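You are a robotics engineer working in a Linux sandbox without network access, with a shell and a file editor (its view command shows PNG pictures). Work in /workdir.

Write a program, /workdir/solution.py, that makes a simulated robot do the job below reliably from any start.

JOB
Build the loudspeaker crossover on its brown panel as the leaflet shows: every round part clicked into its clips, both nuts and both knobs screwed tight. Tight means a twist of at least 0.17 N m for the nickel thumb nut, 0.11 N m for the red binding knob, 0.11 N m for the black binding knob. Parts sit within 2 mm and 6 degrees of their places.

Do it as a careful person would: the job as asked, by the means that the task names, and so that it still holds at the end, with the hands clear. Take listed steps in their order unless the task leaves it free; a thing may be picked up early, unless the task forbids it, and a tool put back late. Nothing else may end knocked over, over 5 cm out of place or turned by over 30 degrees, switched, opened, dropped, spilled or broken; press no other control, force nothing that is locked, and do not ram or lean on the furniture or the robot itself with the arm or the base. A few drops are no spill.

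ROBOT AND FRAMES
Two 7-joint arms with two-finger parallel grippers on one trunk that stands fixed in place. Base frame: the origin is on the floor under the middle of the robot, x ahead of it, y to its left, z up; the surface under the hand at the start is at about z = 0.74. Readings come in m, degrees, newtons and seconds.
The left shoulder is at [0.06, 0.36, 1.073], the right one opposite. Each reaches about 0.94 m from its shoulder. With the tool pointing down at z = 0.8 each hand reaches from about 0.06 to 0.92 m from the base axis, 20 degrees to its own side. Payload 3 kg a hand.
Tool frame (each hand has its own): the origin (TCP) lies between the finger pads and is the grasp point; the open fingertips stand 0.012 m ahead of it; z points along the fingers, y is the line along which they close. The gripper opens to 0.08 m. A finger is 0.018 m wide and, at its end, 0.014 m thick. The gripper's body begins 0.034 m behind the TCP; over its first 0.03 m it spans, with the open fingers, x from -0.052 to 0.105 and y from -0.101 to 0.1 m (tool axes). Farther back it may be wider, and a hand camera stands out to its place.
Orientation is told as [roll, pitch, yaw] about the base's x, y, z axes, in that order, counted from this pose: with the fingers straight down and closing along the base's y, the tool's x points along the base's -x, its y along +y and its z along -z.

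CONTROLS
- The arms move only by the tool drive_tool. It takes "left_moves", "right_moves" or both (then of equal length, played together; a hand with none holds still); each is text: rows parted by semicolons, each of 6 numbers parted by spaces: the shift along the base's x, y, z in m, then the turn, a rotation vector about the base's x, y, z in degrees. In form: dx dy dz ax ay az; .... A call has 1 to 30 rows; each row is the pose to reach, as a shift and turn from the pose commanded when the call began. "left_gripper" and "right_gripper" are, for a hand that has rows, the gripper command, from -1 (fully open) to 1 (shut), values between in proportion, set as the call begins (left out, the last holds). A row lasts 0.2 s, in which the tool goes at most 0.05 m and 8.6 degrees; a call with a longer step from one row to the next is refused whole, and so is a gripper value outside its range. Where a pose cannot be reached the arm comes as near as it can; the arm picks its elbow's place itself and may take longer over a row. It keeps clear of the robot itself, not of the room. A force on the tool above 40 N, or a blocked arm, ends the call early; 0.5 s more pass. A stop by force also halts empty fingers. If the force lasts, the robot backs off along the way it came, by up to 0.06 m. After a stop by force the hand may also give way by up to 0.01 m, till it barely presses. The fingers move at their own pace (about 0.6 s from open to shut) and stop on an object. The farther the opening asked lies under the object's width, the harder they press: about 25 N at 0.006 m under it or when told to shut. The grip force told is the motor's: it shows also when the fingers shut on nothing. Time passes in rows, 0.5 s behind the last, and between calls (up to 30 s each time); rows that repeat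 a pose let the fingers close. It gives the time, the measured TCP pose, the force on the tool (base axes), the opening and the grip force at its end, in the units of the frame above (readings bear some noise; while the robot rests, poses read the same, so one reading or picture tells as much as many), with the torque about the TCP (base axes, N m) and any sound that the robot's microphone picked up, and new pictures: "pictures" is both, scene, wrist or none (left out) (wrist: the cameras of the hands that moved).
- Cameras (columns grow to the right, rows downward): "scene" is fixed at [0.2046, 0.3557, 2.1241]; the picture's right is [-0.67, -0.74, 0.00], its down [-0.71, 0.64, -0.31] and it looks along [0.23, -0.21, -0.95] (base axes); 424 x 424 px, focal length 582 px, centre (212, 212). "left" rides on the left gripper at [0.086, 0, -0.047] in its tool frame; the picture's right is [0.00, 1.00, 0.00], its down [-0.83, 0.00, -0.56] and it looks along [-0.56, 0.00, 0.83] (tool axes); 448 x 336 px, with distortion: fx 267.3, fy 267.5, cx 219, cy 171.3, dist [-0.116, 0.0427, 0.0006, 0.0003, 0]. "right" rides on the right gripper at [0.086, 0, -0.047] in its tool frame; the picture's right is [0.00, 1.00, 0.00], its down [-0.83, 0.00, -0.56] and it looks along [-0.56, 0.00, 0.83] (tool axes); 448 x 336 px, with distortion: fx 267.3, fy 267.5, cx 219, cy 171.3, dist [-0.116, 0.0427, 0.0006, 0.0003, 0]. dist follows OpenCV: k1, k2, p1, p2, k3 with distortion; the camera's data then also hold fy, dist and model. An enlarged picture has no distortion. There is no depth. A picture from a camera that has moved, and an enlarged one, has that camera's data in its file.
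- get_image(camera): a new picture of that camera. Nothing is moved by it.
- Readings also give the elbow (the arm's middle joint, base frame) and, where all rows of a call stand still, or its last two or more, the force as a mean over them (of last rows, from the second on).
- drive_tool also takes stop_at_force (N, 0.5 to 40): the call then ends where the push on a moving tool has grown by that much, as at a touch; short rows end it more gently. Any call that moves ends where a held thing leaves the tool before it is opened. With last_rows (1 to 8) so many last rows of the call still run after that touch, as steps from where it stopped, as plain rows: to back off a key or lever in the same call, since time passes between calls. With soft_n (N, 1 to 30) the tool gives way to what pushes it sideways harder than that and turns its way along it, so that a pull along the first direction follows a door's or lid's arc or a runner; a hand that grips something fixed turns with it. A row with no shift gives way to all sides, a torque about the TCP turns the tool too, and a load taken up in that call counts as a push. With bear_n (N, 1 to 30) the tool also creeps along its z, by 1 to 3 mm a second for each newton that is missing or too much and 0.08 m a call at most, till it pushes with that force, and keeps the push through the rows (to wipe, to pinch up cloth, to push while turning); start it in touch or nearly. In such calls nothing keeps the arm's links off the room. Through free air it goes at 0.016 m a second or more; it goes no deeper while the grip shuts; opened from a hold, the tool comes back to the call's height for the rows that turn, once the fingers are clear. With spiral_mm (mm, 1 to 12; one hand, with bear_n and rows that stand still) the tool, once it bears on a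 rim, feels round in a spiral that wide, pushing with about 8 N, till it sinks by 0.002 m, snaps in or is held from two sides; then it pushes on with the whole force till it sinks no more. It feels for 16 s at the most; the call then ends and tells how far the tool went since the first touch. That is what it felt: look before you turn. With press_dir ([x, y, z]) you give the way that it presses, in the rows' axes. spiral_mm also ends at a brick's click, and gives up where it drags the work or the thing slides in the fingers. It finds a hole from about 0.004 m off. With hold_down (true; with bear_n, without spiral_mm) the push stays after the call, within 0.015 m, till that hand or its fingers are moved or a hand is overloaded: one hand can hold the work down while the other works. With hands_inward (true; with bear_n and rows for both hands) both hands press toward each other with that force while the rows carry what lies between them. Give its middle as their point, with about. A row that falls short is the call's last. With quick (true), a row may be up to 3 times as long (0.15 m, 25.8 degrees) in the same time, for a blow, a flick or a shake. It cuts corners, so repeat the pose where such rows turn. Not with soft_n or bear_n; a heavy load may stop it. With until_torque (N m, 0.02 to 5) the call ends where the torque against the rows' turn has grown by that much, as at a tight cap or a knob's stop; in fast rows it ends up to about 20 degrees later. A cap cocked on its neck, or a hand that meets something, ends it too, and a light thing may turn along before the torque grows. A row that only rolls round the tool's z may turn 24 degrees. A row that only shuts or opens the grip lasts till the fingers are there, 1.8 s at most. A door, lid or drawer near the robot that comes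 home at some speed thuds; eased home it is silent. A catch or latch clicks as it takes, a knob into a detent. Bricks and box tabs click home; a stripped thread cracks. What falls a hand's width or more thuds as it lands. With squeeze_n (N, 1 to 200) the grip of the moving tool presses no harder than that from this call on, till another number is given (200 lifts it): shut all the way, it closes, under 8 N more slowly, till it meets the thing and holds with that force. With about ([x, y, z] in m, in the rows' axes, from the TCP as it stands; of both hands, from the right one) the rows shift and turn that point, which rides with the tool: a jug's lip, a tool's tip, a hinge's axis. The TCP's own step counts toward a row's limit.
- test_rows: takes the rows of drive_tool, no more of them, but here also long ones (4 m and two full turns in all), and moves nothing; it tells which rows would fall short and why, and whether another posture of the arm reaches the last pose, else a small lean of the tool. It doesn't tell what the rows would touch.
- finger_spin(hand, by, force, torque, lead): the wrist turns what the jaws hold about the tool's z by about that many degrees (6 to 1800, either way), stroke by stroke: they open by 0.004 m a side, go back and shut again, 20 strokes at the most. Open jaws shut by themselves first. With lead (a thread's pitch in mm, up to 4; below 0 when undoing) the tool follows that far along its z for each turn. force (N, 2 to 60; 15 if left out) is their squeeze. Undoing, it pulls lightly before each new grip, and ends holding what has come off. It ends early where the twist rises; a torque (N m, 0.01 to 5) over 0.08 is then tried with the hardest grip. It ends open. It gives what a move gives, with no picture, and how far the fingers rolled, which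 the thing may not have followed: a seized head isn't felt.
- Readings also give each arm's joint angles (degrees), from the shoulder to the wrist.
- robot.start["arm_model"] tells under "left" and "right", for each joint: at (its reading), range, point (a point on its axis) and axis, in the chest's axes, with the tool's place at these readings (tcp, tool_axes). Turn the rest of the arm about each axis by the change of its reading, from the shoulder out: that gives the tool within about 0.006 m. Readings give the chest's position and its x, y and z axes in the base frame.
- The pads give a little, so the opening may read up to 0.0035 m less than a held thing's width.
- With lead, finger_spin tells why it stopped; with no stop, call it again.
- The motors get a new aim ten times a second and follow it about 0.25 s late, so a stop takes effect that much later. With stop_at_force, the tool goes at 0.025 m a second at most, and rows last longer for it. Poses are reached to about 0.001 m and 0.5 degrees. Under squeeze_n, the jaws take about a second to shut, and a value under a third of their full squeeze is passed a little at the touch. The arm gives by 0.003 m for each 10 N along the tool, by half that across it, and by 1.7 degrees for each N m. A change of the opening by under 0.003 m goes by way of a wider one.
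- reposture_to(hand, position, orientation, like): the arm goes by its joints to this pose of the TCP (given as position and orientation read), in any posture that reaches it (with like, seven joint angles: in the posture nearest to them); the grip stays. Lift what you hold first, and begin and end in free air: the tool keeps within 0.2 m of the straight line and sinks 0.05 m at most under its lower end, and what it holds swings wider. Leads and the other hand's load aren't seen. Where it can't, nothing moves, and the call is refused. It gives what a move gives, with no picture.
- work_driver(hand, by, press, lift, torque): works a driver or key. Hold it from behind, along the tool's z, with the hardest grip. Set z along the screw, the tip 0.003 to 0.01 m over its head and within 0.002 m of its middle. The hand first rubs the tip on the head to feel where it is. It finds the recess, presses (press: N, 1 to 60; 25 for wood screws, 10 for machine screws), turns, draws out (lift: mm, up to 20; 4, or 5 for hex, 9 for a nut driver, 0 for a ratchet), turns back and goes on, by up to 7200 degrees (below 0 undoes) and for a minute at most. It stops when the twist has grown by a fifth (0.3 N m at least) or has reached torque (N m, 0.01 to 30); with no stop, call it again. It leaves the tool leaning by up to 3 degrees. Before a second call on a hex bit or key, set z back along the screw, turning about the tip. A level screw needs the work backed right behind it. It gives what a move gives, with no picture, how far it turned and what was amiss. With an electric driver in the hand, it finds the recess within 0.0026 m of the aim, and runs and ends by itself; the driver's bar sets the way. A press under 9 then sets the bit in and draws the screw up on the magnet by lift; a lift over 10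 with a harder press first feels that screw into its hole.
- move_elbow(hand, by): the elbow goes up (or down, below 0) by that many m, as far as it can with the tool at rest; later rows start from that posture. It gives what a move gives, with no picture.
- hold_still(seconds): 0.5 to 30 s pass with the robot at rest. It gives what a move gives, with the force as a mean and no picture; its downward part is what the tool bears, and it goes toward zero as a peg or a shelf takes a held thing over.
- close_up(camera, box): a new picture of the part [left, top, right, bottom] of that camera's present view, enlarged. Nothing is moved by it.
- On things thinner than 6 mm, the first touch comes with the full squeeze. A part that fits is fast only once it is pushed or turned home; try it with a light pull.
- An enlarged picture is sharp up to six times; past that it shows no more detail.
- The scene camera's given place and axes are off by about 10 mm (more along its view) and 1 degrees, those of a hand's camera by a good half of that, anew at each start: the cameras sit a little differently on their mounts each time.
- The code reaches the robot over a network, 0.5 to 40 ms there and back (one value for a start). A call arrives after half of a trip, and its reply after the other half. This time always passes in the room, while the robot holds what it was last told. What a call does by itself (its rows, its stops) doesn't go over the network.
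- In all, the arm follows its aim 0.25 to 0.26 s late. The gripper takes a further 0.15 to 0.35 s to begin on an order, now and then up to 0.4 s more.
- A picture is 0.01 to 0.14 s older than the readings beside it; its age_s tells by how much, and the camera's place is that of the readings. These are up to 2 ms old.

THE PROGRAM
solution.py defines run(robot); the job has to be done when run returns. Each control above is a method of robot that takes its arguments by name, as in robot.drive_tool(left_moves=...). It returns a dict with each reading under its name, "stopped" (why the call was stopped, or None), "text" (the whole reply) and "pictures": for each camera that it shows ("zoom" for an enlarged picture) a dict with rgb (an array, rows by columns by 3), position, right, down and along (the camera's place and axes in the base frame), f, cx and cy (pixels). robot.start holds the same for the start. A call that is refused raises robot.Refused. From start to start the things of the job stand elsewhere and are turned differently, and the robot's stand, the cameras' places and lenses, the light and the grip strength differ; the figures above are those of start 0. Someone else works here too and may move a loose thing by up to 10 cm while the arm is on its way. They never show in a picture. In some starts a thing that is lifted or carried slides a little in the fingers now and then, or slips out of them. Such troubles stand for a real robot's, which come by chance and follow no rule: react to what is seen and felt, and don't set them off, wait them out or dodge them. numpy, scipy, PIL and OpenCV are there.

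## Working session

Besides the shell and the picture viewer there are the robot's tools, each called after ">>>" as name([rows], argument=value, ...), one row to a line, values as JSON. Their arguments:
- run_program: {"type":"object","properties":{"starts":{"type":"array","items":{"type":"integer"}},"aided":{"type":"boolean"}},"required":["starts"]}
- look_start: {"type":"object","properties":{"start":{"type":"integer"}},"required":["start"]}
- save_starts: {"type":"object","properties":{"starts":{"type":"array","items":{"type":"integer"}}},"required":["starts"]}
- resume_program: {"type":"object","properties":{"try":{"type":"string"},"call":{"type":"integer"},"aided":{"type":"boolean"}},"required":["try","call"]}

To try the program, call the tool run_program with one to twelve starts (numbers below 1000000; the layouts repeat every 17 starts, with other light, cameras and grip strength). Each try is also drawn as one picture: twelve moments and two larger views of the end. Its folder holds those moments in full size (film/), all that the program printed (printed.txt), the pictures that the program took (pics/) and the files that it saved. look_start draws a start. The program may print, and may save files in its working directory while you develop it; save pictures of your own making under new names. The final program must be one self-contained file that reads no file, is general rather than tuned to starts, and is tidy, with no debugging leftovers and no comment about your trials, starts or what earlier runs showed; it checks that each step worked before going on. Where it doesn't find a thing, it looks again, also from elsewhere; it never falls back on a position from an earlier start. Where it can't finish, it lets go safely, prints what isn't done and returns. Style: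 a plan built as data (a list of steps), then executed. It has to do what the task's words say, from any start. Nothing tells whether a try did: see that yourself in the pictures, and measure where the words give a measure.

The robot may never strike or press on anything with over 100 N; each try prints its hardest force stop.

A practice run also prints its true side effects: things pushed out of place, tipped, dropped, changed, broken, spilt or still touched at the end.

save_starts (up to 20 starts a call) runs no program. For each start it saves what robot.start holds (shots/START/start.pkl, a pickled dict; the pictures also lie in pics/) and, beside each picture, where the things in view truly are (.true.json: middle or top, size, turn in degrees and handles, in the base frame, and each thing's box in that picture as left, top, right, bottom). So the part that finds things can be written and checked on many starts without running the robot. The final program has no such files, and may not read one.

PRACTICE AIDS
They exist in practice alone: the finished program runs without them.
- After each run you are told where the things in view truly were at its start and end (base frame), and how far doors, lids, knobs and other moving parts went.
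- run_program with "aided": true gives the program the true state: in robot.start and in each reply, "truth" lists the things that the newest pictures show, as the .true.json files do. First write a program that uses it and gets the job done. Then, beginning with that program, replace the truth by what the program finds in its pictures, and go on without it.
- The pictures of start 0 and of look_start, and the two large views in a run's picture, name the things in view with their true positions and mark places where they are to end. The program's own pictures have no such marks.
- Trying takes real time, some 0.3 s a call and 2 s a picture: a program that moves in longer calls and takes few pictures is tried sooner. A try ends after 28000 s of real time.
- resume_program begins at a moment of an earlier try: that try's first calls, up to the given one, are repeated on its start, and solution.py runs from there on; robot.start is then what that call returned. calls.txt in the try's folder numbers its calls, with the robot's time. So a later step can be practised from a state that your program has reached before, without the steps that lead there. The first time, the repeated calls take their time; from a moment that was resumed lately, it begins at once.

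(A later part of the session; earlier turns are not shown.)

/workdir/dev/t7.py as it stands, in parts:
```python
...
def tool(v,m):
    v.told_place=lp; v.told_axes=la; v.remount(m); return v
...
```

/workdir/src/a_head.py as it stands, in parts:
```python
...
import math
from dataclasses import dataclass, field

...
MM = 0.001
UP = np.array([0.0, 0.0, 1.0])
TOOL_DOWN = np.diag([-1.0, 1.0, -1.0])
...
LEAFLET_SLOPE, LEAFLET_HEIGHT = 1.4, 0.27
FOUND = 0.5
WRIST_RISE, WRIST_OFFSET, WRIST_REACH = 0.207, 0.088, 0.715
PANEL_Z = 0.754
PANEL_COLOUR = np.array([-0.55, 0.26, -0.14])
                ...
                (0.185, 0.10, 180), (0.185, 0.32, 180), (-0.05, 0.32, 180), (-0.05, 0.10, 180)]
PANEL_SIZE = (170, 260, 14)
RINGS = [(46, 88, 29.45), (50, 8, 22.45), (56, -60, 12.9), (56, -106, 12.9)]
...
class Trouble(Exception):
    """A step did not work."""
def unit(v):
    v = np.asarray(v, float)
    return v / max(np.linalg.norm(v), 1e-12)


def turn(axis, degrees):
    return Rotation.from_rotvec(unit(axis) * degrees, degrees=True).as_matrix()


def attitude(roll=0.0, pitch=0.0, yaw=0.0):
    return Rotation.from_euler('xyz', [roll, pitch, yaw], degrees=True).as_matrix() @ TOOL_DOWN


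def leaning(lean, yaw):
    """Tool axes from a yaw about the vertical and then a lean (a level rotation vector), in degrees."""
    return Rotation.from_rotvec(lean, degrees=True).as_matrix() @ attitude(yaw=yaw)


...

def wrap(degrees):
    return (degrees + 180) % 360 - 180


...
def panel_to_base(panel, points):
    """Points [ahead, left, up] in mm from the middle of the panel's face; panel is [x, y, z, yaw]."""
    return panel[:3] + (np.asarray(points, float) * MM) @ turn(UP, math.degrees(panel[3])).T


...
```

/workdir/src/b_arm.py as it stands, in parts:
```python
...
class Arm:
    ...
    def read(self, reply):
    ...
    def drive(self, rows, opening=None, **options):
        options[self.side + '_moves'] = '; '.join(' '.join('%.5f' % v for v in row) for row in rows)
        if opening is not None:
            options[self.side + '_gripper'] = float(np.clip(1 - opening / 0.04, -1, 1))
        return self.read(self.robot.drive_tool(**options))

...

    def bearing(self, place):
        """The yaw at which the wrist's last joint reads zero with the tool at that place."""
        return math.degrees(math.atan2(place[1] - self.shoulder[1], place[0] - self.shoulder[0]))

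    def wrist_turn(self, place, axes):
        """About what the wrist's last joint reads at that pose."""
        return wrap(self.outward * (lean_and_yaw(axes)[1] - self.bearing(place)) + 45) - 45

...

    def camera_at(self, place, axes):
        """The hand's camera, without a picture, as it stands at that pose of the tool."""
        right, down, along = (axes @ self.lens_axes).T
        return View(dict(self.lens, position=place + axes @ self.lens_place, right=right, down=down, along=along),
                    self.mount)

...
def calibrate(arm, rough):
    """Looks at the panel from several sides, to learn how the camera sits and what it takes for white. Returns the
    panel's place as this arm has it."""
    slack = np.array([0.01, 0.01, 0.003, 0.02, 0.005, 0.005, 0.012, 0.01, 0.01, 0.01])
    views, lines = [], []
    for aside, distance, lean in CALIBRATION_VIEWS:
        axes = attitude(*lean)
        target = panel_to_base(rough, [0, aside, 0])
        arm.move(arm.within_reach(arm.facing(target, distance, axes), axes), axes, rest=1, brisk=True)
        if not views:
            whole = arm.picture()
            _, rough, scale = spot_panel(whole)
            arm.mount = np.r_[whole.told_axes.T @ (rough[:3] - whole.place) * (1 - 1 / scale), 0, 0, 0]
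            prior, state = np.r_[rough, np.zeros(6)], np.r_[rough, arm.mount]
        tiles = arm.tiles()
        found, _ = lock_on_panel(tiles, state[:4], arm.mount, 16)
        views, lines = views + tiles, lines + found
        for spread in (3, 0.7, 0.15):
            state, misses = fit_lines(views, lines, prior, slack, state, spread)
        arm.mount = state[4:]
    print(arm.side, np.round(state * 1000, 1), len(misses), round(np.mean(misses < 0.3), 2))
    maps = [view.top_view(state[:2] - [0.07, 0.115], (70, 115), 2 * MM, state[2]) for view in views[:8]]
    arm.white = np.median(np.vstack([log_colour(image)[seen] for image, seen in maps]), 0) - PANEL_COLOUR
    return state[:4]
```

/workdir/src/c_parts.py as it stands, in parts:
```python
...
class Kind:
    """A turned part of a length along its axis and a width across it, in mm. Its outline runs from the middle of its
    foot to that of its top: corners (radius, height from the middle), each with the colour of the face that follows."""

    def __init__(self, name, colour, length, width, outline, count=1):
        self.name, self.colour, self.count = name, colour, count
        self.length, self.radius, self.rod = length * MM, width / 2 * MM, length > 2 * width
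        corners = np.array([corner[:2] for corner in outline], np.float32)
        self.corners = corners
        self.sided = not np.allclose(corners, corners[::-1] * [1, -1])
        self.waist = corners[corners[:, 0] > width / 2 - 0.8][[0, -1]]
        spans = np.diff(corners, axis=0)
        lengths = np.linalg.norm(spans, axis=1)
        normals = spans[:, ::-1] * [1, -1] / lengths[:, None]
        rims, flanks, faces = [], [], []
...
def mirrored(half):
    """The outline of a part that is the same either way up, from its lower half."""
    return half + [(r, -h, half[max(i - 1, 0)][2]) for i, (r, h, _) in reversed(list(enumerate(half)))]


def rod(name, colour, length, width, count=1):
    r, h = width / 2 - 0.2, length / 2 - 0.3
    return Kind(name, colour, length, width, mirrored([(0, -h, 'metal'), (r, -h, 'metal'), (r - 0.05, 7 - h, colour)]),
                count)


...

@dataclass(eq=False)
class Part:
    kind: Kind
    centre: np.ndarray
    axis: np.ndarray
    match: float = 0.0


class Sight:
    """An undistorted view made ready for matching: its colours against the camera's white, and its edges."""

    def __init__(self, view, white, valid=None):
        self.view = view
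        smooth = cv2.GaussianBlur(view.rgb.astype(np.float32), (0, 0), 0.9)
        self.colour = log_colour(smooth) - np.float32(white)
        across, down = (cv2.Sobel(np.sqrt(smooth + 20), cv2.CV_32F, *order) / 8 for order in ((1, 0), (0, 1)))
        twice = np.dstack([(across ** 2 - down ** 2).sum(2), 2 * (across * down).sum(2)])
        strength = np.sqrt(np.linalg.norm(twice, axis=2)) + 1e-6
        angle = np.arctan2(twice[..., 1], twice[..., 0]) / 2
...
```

View /workdir/v/a.png

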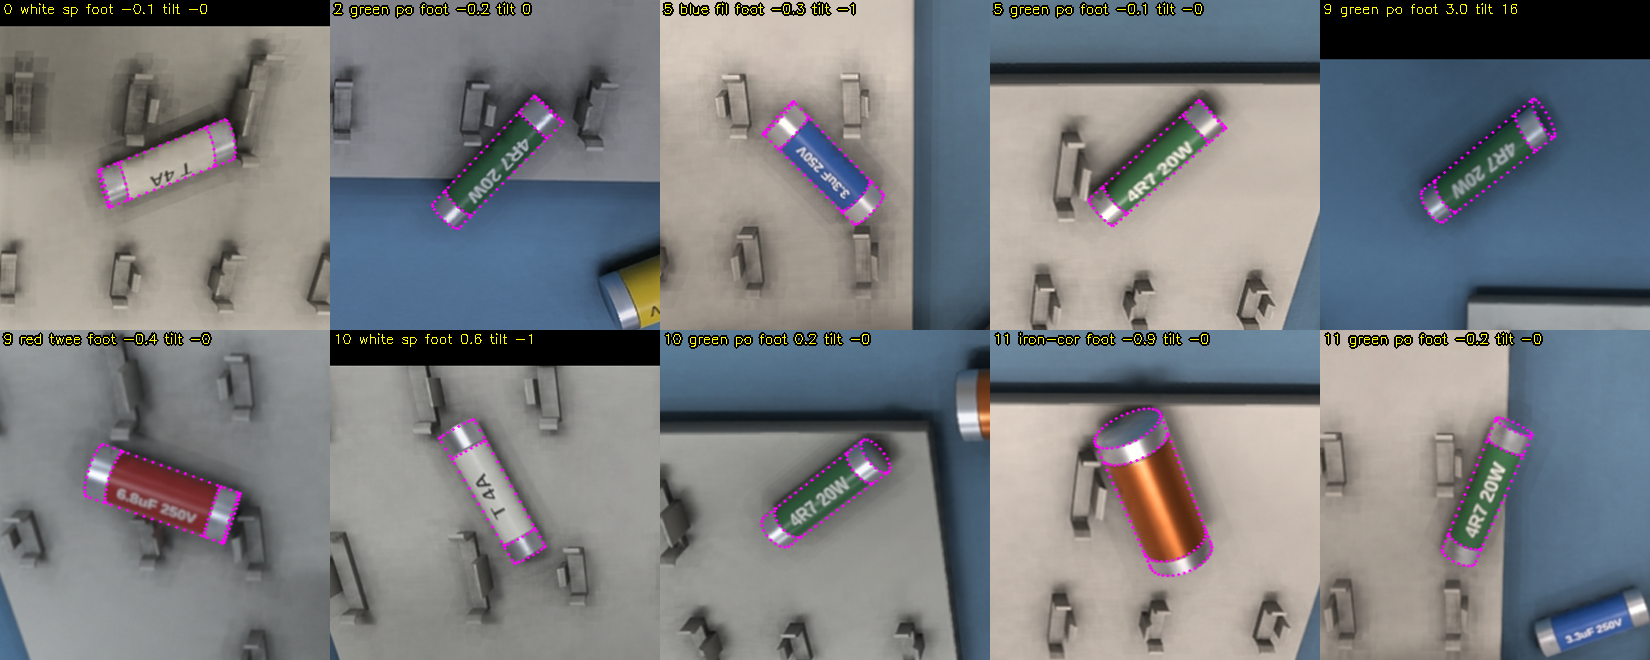

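```bash
cd /workdir && python3 - <<'E'
import re
def sub(f,a,b,n=1):
    s=open(f).read(); assert s.count(a)>=1,(f,a); open(f,'w').write(s.replace(a,b) if n==0 else s.replace(a,b,n))
# ---- head
sub('src/a_head.py',"from dataclasses import dataclass, field","from dataclasses import dataclass")
sub('src/a_head.py',"UP = np.array([0.0, 0.0, 1.0])","AHEAD, LEFT, UP = np.eye(3)")
sub('src/a_head.py',"PANEL_SIZE = (170, 260, 14)","""SEARCH_VIEWS = [(-0.13, 0.07, 0), (-0.13, -0.07, 0), (0.12, 0.0, 180)]
SURVEY_Z = 0.96
PARKED = (0.33, 0.5, 1.02)
IN_HAND_BOX = (110, 170, 330, 335)
PANEL_SIZE = (170, 260, 14)""")
# ---- arm
s=open('src/b_arm.py').read()
a=s.index("    def wrist_turn"); b=s.index("    def camera_at")
s=s[:a]+'''    def wrist_turn(self, places, axes):
        """About what the wrist's last joint reads at these poses."""
        return wrap(self.outward * (lean_and_yaw(axes)[1] - self.bearing(places)) + 45) - 45

    def slack(self, places, axes):
        """How much farther from the shoulder the wrist could still go at these poses of the tool."""
        along = axes[..., 2]
        away = places - WRIST_RISE * along - self.shoulder
        rise = (away * along).sum(-1)
        out = np.sqrt((away ** 2).sum(-1) - rise ** 2)
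        return WRIST_REACH - np.hypot(rise, out - WRIST_OFFSET)

    def strain(self, places, axes):
        """A cost on poses near the end of the arm's reach or of the wrist's range."""
        away = (places - self.shoulder) * [1, 1, 0]
        distance = np.linalg.norm(away, axis=-1)
        forward = np.degrees(np.arctan2((axes[..., 2] * away).sum(-1) / distance, -axes[..., 2, 2]))
        slack, wrist = self.slack(places, axes), np.abs(self.wrist_turn(places, axes) + 45)
        barred = (slack < 0.012) | (wrist > 145) | (forward > np.maximum(15 + 100 * (distance - 0.5), 5))
        return BARRED * barred + 60 * np.maximum(0.04 - slack, 0) + (np.maximum(wrist - 70, 0) / 60) ** 2

    def within_reach(self, place, axes):
        """The place, drawn toward the shoulder as far as it takes to reach it."""
        lack = max(0.02 - self.slack(np.asarray(place), axes), 0)
        return place + 1.1 * lack * unit((self.shoulder - place) * [1, 1, 0])

    def way(self, place, axes, length, angle):
        """Poses [place, lean, yaw] from here to there, that turn the wrist the way round which its range allows."""
        lean, yaw = lean_and_yaw(self.axes)
        near = self.bearing(self.place) + self.outward * self.joints[6]
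        start = np.r_[self.place, lean, near + wrap(yaw - near)]
        end = np.r_[place, lean_and_yaw(axes)[0], self.bearing(place) + self.outward * self.wrist_turn(place, axes)]
        count = max(np.linalg.norm((end - start)[:3]) / length, np.linalg.norm((end - start)[3:]) / angle, 1)
        return np.linspace(start, end, math.ceil(count) + 1)

    def move(self, place, axes=None, brisk=False, **options):
        """A move through free air."""
        poses = self.way(np.asarray(place), self.axes if axes is None else axes, *((0.07, 18) if brisk else (0.04, 8)))
        batch = 9 if brisk and abs(poses[-1, 6] - poses[0, 6]) > 160 else 20
        for first in range(0, len(poses) - 1, batch):
            base, *ahead = poses[first:first + batch + 1]
            rows = [np.r_[pose[:3] - base[:3], turn_between(leaning(base), leaning(pose))] for pose in ahead]
            if brisk:
                rows, options['quick'] = rows + rows[-1:] * (first + batch + 1 >= len(poses)), True
            if self.drive(rows, **options)['stopped']:
                raise Trouble('the %s arm was stopped on its way' % self.side)

    def settle(self, place, axes, within=0.0004):
        """Brings the tool to a pose nearby as exactly as it goes."""
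        for _ in range(4):
            self.move(place, axes)
            off = self.axes.T @ (place - self.place)
            if np.linalg.norm(off[:2]) < within and np.linalg.norm(turn_between(self.axes, axes)) < 0.6:
                return
        if np.linalg.norm(off) > 0.003 or np.linalg.norm(turn_between(self.axes, axes)) > 3:
            raise Trouble('the %s arm falls short of its aim' % self.side)

    def creep(self, place, axes, way, stride, pace, force):
        """Feels its way to a pose, putting its drift right after each stride. Tells whether it met something."""
        unloaded = self.force
        for _ in range(math.ceil((place - self.place) @ way / stride) + 1):
            left = (place - self.place) @ way
            if left < 0.0004:
                break
            by = np.r_[place - max(left - stride, 0) * way - self.place, turn_between(self.axes, axes)]
            count = math.ceil(max(np.linalg.norm(by[:3]) / pace, np.linalg.norm(by[3:]) / 4))
            reply = self.drive([by * (i + 1) / count for i in range(count)], stop_at_force=force)
            if reply['stopped'] or (unloaded - self.force) @ way > force:
                return True
        return False

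    def grip(self, opening, **options):
        self.drive([np.zeros(6)], opening, **options)

    def roll(self, degrees, sink=0.0, pace=22, **options):
        """Turns the tool about the vertical, sinking as it goes. Returns the turn that it made."""
        before, count = self.joints[6], math.ceil(abs(degrees) / pace)
        self.drive([np.array([0, 0, -sink, 0, 0, degrees]) * (i + 1) / count for i in range(count)], **options)
        return self.outward * (self.joints[6] - before)

    def roll_left(self, sense):
        """How far the wrist can still turn the tool anticlockwise (sense 1) or clockwise (-1), seen from above."""
        return 150 - sense * self.outward * (self.joints[6] + 45)

    def twist(self, readings):
        """The mean torque against a clockwise turn."""
        return np.mean([self.read(self.robot.hold_still(seconds=0.5))[self.side + '_torque'][2] for _ in range(readings)])

'''+s[b:]
s=s.replace('''    def bearing(self, place):
        """The yaw at which the wrist's last joint reads zero with the tool at that place."""
        return math.degrees(math.atan2(place[1] - self.shoulder[1], place[0] - self.shoulder[0]))''','''    def bearing(self, places):
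        """The yaw at which the wrist's last joint reads zero with the tool at these places."""
        return np.degrees(np.arctan2(places[..., 1] - self.shoulder[1], places[..., 0] - self.shoulder[0]))''')
s=s.replace("axes, rest=1, brisk=True)","axes, brisk=True)")
s=s.replace("    print(arm.side, np.round(state * 1000, 1), len(misses), round(np.mean(misses < 0.3), 2))\n","    log('calibrated', arm.side, np.round(state * 1000, 1), len(misses), round(np.mean(misses < 0.3), 2))  #DEV\n")
open('src/b_arm.py','w').write(s)
s=open('src/a_head.py').read()
a=s.index("def leaning("); b=s.index("def wrap(")
s=s[:a]+'''def leaning(pose):
    """The tool's axes in a pose [place, lean, yaw]: a yaw about the vertical, then a lean (a level rotation vector)."""
    return Rotation.from_rotvec(pose[3:6], degrees=True).as_matrix() @ attitude(yaw=pose[6])


def lean_and_yaw(axes):
    along = axes[..., 2]
    angle = np.arccos(np.clip(-along[..., 2:], -1, 1))
    lean = np.cross(-UP, along) / np.sinc(angle / np.pi)
    level = Rotation.from_rotvec(-lean).as_matrix() @ axes
    return np.degrees(lean), np.degrees(np.arctan2(-level[..., 0, 1], level[..., 1, 1]))


def turn_between(axes, other):
    return Rotation.from_matrix(other @ axes.T).as_rotvec(degrees=True)


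'''+s[b:]
s=s.replace("FOUND = 0.5\n","FOUND = 0.5\nBARRED = 1000.0\n")
open('src/a_head.py','w').write(s)
# ---- parts: bite
sub('src/c_parts.py','''each with the colour of the face that follows."""

    def __init__(self, name, colour, length, width, outline, count=1):
        self.name, self.colour, self.count = name, colour, count''','''each with the colour of the face that follows.
    Bite is how far the fingertips should reach past the middle of its waist."""

    def __init__(self, name, colour, length, width, bite, outline):
        self.name, self.colour, self.bite = name, colour, bite * MM''')
s=open('src/c_parts.py').read()
a=s.index("def rod("); b=s.index("@dataclass(eq=False)")
s=s[:a]+'''def rod(name, colour, length, width):
    r, h = width / 2 - 0.2, length / 2 - 0.3
    return Kind(name, colour, length, width, 9.5,
                mirrored([(0, -h, 'metal'), (r, -h, 'metal'), (r - 0.05, 7 - h, colour)]))


def ring(name, colour, length, width, bite):
    r, h = width / 2 - 0.15, length / 2 - 0.3
    return Kind(name, colour, length, width, bite, mirrored([(0, -h, 'hole'), (3.3, -h, colour), (r, -h, colour)]))


def air_coil(name, length, width):
    r, h = width / 2, length / 2 - 0.2
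    return Kind(name, 'cream', length, width, 7,
                mirrored([(0, -h, 'hole'), (3.5, -h, 'cream'), (r, -h, 'cream'), (r - 1, 1.2 - h, 'copper')]))


def knob(name, colour):
    return Kind(name, colour, 18, 18, 4,
                [(0, -8.7, 'hole'), (3.5, -8.7, colour), (8.85, -8.5, colour), (8.85, 5.5, colour),
                 (7.65, 8.7, colour), (3.5, 8.8, 'brass'), (1.75, 8.8, 'hole'), (0, 8.8, None)])


FUSE = rod('white speaker fuse', 'white', 46, 14)
RESISTOR = rod('green power resistor', 'green', 52, 14)
BLUE_CAPACITOR = rod('blue film capacitor', 'blue', 46, 16)
RED_CAPACITOR = rod('red tweeter capacitor', 'red', 50, 20)
IRON_COIL = rod('iron-cored coil', 'copper', 58, 24)
YELLOW_CAPACITOR = rod('yellow film capacitor', 'yellow', 56, 26)
BLACK_COLLAR = ring('black post collar', 'black', 8, 20, 2.4)
RED_COLLAR = ring('red post collar', 'red', 8, 20, 2.4)
BLACK_KNOB = knob('black binding knob', 'black')
RED_KNOB = knob('red binding knob', 'red')
LARGE_COIL = air_coil('large air coil', 26, 56)
SMALL_COIL = air_coil('small air coil', 20, 42)
DISC = ring('clamp disc', 'grey', 5, 32, 4)
NUT = Kind('nickel thumb nut', 'nickel', 15, 24, 7,
           [(0, -7.4, 'hole'), (3.6, -7.4, 'nickel'), (5.8, -7.3, 'metal'), (5.9, -1.3, 'nickel'), (11.9, -1.2, 'metal'),
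            (11.35, 7.35, 'nickel'), (3.6, 7.5, 'hole'), (0, 7.5, None)])


'''+s[b:]
s=s.replace('''    match: float = 0.0

''','''    match: float = 0.0

    def waist(self):
        return self.centre + self.kind.waist[:, 1].mean() * MM * self.axis

    def out_of(self, place, axes):
        """This part, given in a frame with that place and those axes, in the base frame."""
        return Part(self.kind, place + axes @ self.centre, axes @ self.axis, self.match)

    def into(self, place, axes):
        return Part(self.kind, axes.T @ (self.centre - place), axes.T @ self.axis, self.match)

''',1)
open('src/c_parts.py','w').write(s)
E
cat > src/c_plan.py <<'E'


# ---------------------------------------------------------------- the plan

@dataclass(frozen=True)
class Step:
    """One part to fit: spot is [ahead, left] from the panel's middle and base the height of the part's underside over
    the panel, in mm; twist (N m) is what makes a screwed part tight."""
    action: str
    kind: Kind
    spot: tuple
    base: float
    twist: float = 0.0

    def seated(self, panel):
        """The part in its place."""
        half = self.kind.radius if self.kind.rod else self.kind.length / 2
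        axis = turn(UP, math.degrees(panel[3])) @ LEFT if self.kind.rod else UP
        return Part(self.kind, panel_to_base(panel, [*self.spot, self.base + half / MM]), axis)

    def entry(self):
        """How far over its place the part first meets its clips or its post."""
        return 1.6 * self.kind.radius if self.kind.rod else (POST_HEIGHTS[self.spot] - self.base) * MM


LARGE_POST, SMALL_POST, RED_POST, BLACK_POST = (ring[:2] for ring in RINGS)
POST_HEIGHTS = {LARGE_POST: 41, SMALL_POST: 35, RED_POST: 21, BLACK_POST: 21}

PLAN = [
    Step('clip', FUSE, (-64, -86), 5),
    Step('clip', RESISTOR, (-27, -86), 5),
    Step('clip', RESISTOR, (10, -86), 5),
    Step('clip', BLUE_CAPACITOR, (-58, 0), 5),
    Step('clip', RED_CAPACITOR, (-10, 0), 5),
    Step('clip', IRON_COIL, (-62, 86), 5),
    Step('clip', YELLOW_CAPACITOR, (-15, 86), 5),
    Step('slip', BLACK_COLLAR, BLACK_POST, 0),
    Step('slip', RED_COLLAR, RED_POST, 0),
    Step('screw', BLACK_KNOB, BLACK_POST, 8, twist=0.11),
    Step('screw', RED_KNOB, RED_POST, 8, twist=0.11),
    Step('slip', LARGE_COIL, LARGE_POST, 0),
    Step('slip', SMALL_COIL, SMALL_POST, 0),
    Step('slip', DISC, LARGE_POST, 26),
    Step('slip', DISC, SMALL_POST, 20),
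    Step('screw', NUT, LARGE_POST, 31, twist=0.17),
    Step('screw', NUT, SMALL_POST, 25, twist=0.17),
]
E
ls runs/018_start13 runs/015_start13 | head -40; cat runs/018_start13/log.txt | cut -c1-330 | head -12; grep -rh "heard" runs/*/printed.txt | head -3 | cut -c1-300
```

```text
runs/015_start13:
calls.txt
film
film.png
pics
printed.txt
solution.py
views.pkl

runs/018_start13:
calls.txt
film
film.png
log.txt
pics
printed.txt
solution.py
start 163.3 175.3 [-0.07, 0.04, 0.01] [0.3, -0.6, 0.6] 0.0223 28.5 None [] [('nickel th', [0.661, 0.097, 0.786], 71.0), ('nickel th', [0.554, -0.218, 0.759], -113.0)]
open 164.4 175.3 [-0.01, 0.01, 0.0] [-0.6, -0.4, -0.1] 0.0333 0.0 None [] [('nickel th', [0.661, 0.097, 0.786], 71.0), ('nickel th', [0.554, -0.218, 0.759], -113.0)]
back 167.0 -88.4 [0.06, 0.01, 0.01] [0.8, 0.2, 0.6] 0.0333 0.0 None [] [('nickel th', [0.661, 0.097, 0.786], 73.0), ('nickel th', [0.554, -0.218, 0.759], -113.0)]
shut 168.1 -88.4 [0.02, 0.04, 0.0] [-3.5, 1.1, 0.3] 0.0223 28.8 None [] [('nickel th', [0.662, 0.098, 0.786], 73.0), ('nickel th', [0.554, -0.218, 0.759], -113.0)]
tight0.14 170.9 -97.5 [0.05, 0.05, -0.1] [0.8, -0.8, 1.4] 0.0225 29.3 stopped in row 8 (right hand): the torque grew by the amount asked; the commanded pose is now the measured one ['stopped in row 8 (right hand): the torque grew by the amount asked; the commanded pose is now the measured one'] [('nickel th', [0.662, 0.098, 0.78
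hold 171.9 -97.4 [-0.03, -0.03, -0.05] [-0.8, -0.1, 0.5] 0.0225 28.8 None [] [('nickel th', [0.662, 0.098, 0.786], 66.0), ('nickel th', [0.554, -0.218, 0.759], -113.0)]
open 173.0 -97.4 [-0.03, -0.02, 0.03] [-0.7, 0.6, 0.1] 0.0336 0.1 None [] [('nickel th', [0.662, 0.098, 0.786], 66.0), ('nickel th', [0.554, -0.218, 0.759], -113.0)]
shut 174.2 -97.4 [0.01, 0.02, -0.02] [0.4, -0.8, -0.1] 0.0222 28.7 None [] [('nickel th', [0.662, 0.098, 0.786], 66.0), ('nickel th', [0.554, -0.218, 0.759], -113.0)]
tight0.17 175.4 -100.4 [-0.03, -0.02, -0.07] [1.4, 0.2, 0.2] 0.0222 29.5 stopped in row 3 (right hand): the torque grew by the amount asked; the commanded pose is now the measured one ['stopped in row 3 (right hand): the torque grew by the amount asked; the commanded pose is now the measured one'] [('nickel th', [0.662, 0.098, 0
hold 176.4 -100.3 [-0.03, -0.02, -0.02] [-0.2, 0.2, -1.0] 0.0222 28.9 None [] [('nickel th', [0.662, 0.098, 0.786], 64.0), ('nickel th', [0.554, -0.218, 0.759], -113.0)]
open 177.5 -100.3 [0.03, -0.03, -0.01] [0.3, 0.4, 0.7] 0.0332 0.1 None [] [('nickel th', [0.662, 0.098, 0.786], 64.0), ('nickel th', [0.554, -0.218, 0.759], -113.0)]
shut 178.7 -100.3 [0.0, -0.04, 0.01] [0.2, -0.4, 0.1] 0.0227 29.2 None [] [('nickel th', [0.662, 0.098, 0.786], 64.0), ('nickel th', [0.554, -0.218, 0.759], -113.0)]
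push t 46.6 [-64.9 -86.5  19. ] [0.3, -0.1, -90.1] f [-6.9  3.   9.1] tq 0.01 w 0.0129 40.0 None ['heard: snap']
push t 83.9 [-62.5  84.9  19.4] [-0.2, -0.1, -89.9] f [-3.4 -3.7  1.5] tq -0.11 w 0.023 39.8 None ['heard: snap']
```

```bash
cd /workdir && cut -c1-75 runs/018_start13/log.txt | sed -n 13,30p; grep -E "^(turn|step)" runs/015_start13/printed.txt | cut -c1-150 | sed -n 5,24p
```

```text
tight0.20 181.3 -107.0 [0.03, 0.06, -0.12] [0.5, 0.9, 0.4] 0.0227 28.8 stop
hold 182.4 -106.8 [-0.07, -0.09, -0.02] [-0.3, -0.2, -0.1] 0.0227 29.2 None
open 183.5 -106.8 [-0.01, 0.02, 0.02] [1.0, -0.3, -0.8] 0.0333 0.0 None [] 
shut 184.6 -106.8 [0.0, -0.04, 0.02] [0.2, 0.1, 0.6] 0.0221 28.8 None [] [(
tight0.25 186.8 -112.2 [0.02, 0.04, -0.04] [-0.4, -1.1, 0.2] 0.0221 29.3 st
hold 187.8 -112.1 [-0.05, -0.02, -0.02] [0.5, -0.2, 0.0] 0.0221 28.7 None [
open 189.0 -112.1 [0.01, 0.0, 0.01] [-0.2, -0.3, -0.7] 0.0334 0.1 None [] [
spin 201.6 -122.8 [0.01, -0.02, 0.03] [0.5, -0.3, 0.5] 0.0356 0.1 the twist
spin 217.5 176.4 [-0.03, 0.01, -0.01] [0.7, 0.1, 0.0] 0.0356 0.0 the twist 
shut 218.6 176.5 [-0.11, 0.01, -0.01] [0.2, 1.4, 0.5] 0.0225 29.6 None [] [
shut 219.7 176.5 [-0.15, 0.05, 0.11] [0.1, 0.3, -0.3] 0.0225 28.7 None [] [
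turn t 133.1 [50.9  8.5 50. ] [0.0, 0.2, -71.2] f [ 1.5  3.4 -0.4] tq 0.02 w 0.0224 29.3  []
turn t 143.6 [50.7  7.6 49. ] [0.3, -0.3, -71.2] f [ 1.1 -2.1  3.9] tq -0.02 w 0.0228 29.2  []
turn t 153.2 [50.8  7.2 48.6] [0.0, -0.2, -71.2] f [ 2.1 -1.9  0.5] tq -0.03 w 0.0224 28.7  []
turn t 160.6 [50.1  8.3 48.4] [-0.1, 0.0, 178.3] f [ 0.3  1.2 -0.3] tq 0.03 w 0.0226 29.2 stopped in row 4 (right hand): the torque grew by the amount
step 0.06 175.3 0.0226 [('nickel th', [0.662, 0.098, 0.786], 70.0, 0), ('nickel th', [0.554, -0.218, 0.759], -113.0, 0)]
step 0.03 172.2 0.0226 [('nickel th', [0.662, 0.098, 0.786], 67.0, 0), ('nickel th', [0.554, -0.218, 0.759], -113.0, 0)]
step 0.09 169.3 0.0226 [('nickel th', [0.662, 0.098, 0.786], 64.0, 0), ('nickel th', [0.554, -0.218, 0.759], -113.0, 0)]
step 0.09 166.5 0.0226 [('nickel th', [0.662, 0.098, 0.786], 62.0, 0), ('nickel th', [0.554, -0.218, 0.759], -113.0, 0)]
step 0.15 163.4 0.0226 [('nickel th', [0.662, 0.098, 0.786], 60.0, 0), ('nickel th', [0.554, -0.218, 0.759], -113.0, 0)]
step 0.09 160.5 0.0226 [('nickel th', [0.662, 0.098, 0.786], 58.0, 0), ('nickel th', [0.554, -0.218, 0.759], -113.0, 0)]
step 0.1 157.4 0.0227 [('nickel th', [0.662, 0.098, 0.786], 55.0, 0), ('nickel th', [0.554, -0.218, 0.759], -113.0, 0)]
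step 0.2 154.5 0.0227 [('nickel th', [0.662, 0.098, 0.786], 53.0, 0), ('nickel th', [0.554, -0.218, 0.759], -113.0, 0)]
step 0.15 151.6 0.0225 [('nickel th', [0.662, 0.098, 0.786], 51.0, 0), ('nickel th', [0.554, -0.218, 0.759], -113.0, 0)]
step 0.23 148.5 0.0225 [('nickel th', [0.662, 0.098, 0.786], 51.0, 0), ('nickel th', [0.554, -0.218, 0.759], -113.0, 0)]
step 0.12 145.4 0.0226 [('nickel th', [0.662, 0.098, 0.786], 50.0, 0), ('nickel th', [0.554, -0.218, 0.759], -113.0, 0)]
step 0.11 142.3 0.0227 [('nickel th', [0.662, 0.098, 0.786], 50.0, 0), ('nickel th', [0.554, -0.218, 0.759], -113.0, 0)]
step 0.16 139.5 0.0227 [('nickel th', [0.662, 0.098, 0.786], 50.0, 0), ('nickel th', [0.554, -0.218, 0.759], -113.0, 0)]
step 0.08 136.1 0.0227 [('nickel th', [0.662, 0.098, 0.786], 50.0, 0), ('nickel th', [0.554, -0.218, 0.759], -113.0, 0)]
turn t 230.2 [  56.1 -105.5   28.6] [-0.1, 0.1, -72.4] f [-0.6 -0.7 -0.3] tq 0.0 w 0.0 22.4  []
turn t 240.3 [  55.1 -106.3   28.7] [0.0, 0.1, -81.3] f [-0.9  0.1  7. ] tq -0.02 w 0.0 22.7  []
```

```bash
cd /workdir && grep -E "^spin" runs/018_start13/log.txt | cut -c1-700; grep -E "^(tight|hold|open|shut)" runs/018_start13/log.txt | sed -E 's/^([a-z0-9.]+) ([0-9.]+) ([-0-9.]+) .*0.786\], ([-0-9.]+).*/\1 \3 \4/' | tr '\n' ';'; ls runs | tr '\n' ' '; grep -rhi "twist" runs/*/printed.txt | cut -c1-420 | head -8
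```

```text
spin 201.6 -122.8 [0.01, -0.02, 0.03] [0.5, -0.3, 0.5] 0.0356 0.1 the twist at the wrist rose to the torque asked for ['fingers rolled: 1.0', 'strokes: 2', 'stopped: the twist at the wrist rose to the torque asked for'] [('nickel th', [0.662, 0.098, 0.786], 48.0), ('nickel th', [0.554, -0.218, 0.759], -113.0)]
spin 217.5 176.4 [-0.03, 0.01, -0.01] [0.7, 0.1, 0.0] 0.0356 0.0 the twist at the wrist rose to the torque asked for ['fingers rolled: 48.0', 'strokes: 2', 'stopped: the twist at the wrist rose to the torque asked for'] [('nickel th', [0.662, 0.098, 0.786], 47.0), ('nickel th', [0.554, -0.218, 0.759], -113.0)]
open 175.3 71.0;shut -88.4 73.0;tight0.14 -97.5 66.0;hold -97.4 66.0;open -97.4 66.0;shut -97.4 66.0;tight0.17 -100.4 64.0;hold -100.3 64.0;open -100.3 64.0;shut -100.3 64.0;tight0.20 -107.0 58.0;hold -106.8 59.0;open -106.8 59.0;shut -106.8 59.0;tight0.25 -112.2 55.0;hold -112.1 55.0;open -112.1 55.0;shut 176.5 47.0;shut 176.5 47.0;002_start3 003_start3 004_start12 004_start2 005_start3 006_start3 007_start3 008_start3 009_start0 009_start1 009_start2 010_start3 010_start4 010_start5 010_start6 010_start7 010_start8 010_start9 011_start10 011_start11 011_start12 011_start13 011_start14 011_start15 011_start16 012_start13 013_start13 014_start13 015_start13 016_start17 016_start18 016_start19 016_start20 016_start21 016_start22 016_start23 016_start24 016_start25 017_start26 017_start27 017_start28 017_start29 017_start30 017_start31 017_start32 017_start33 018_start13 
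```

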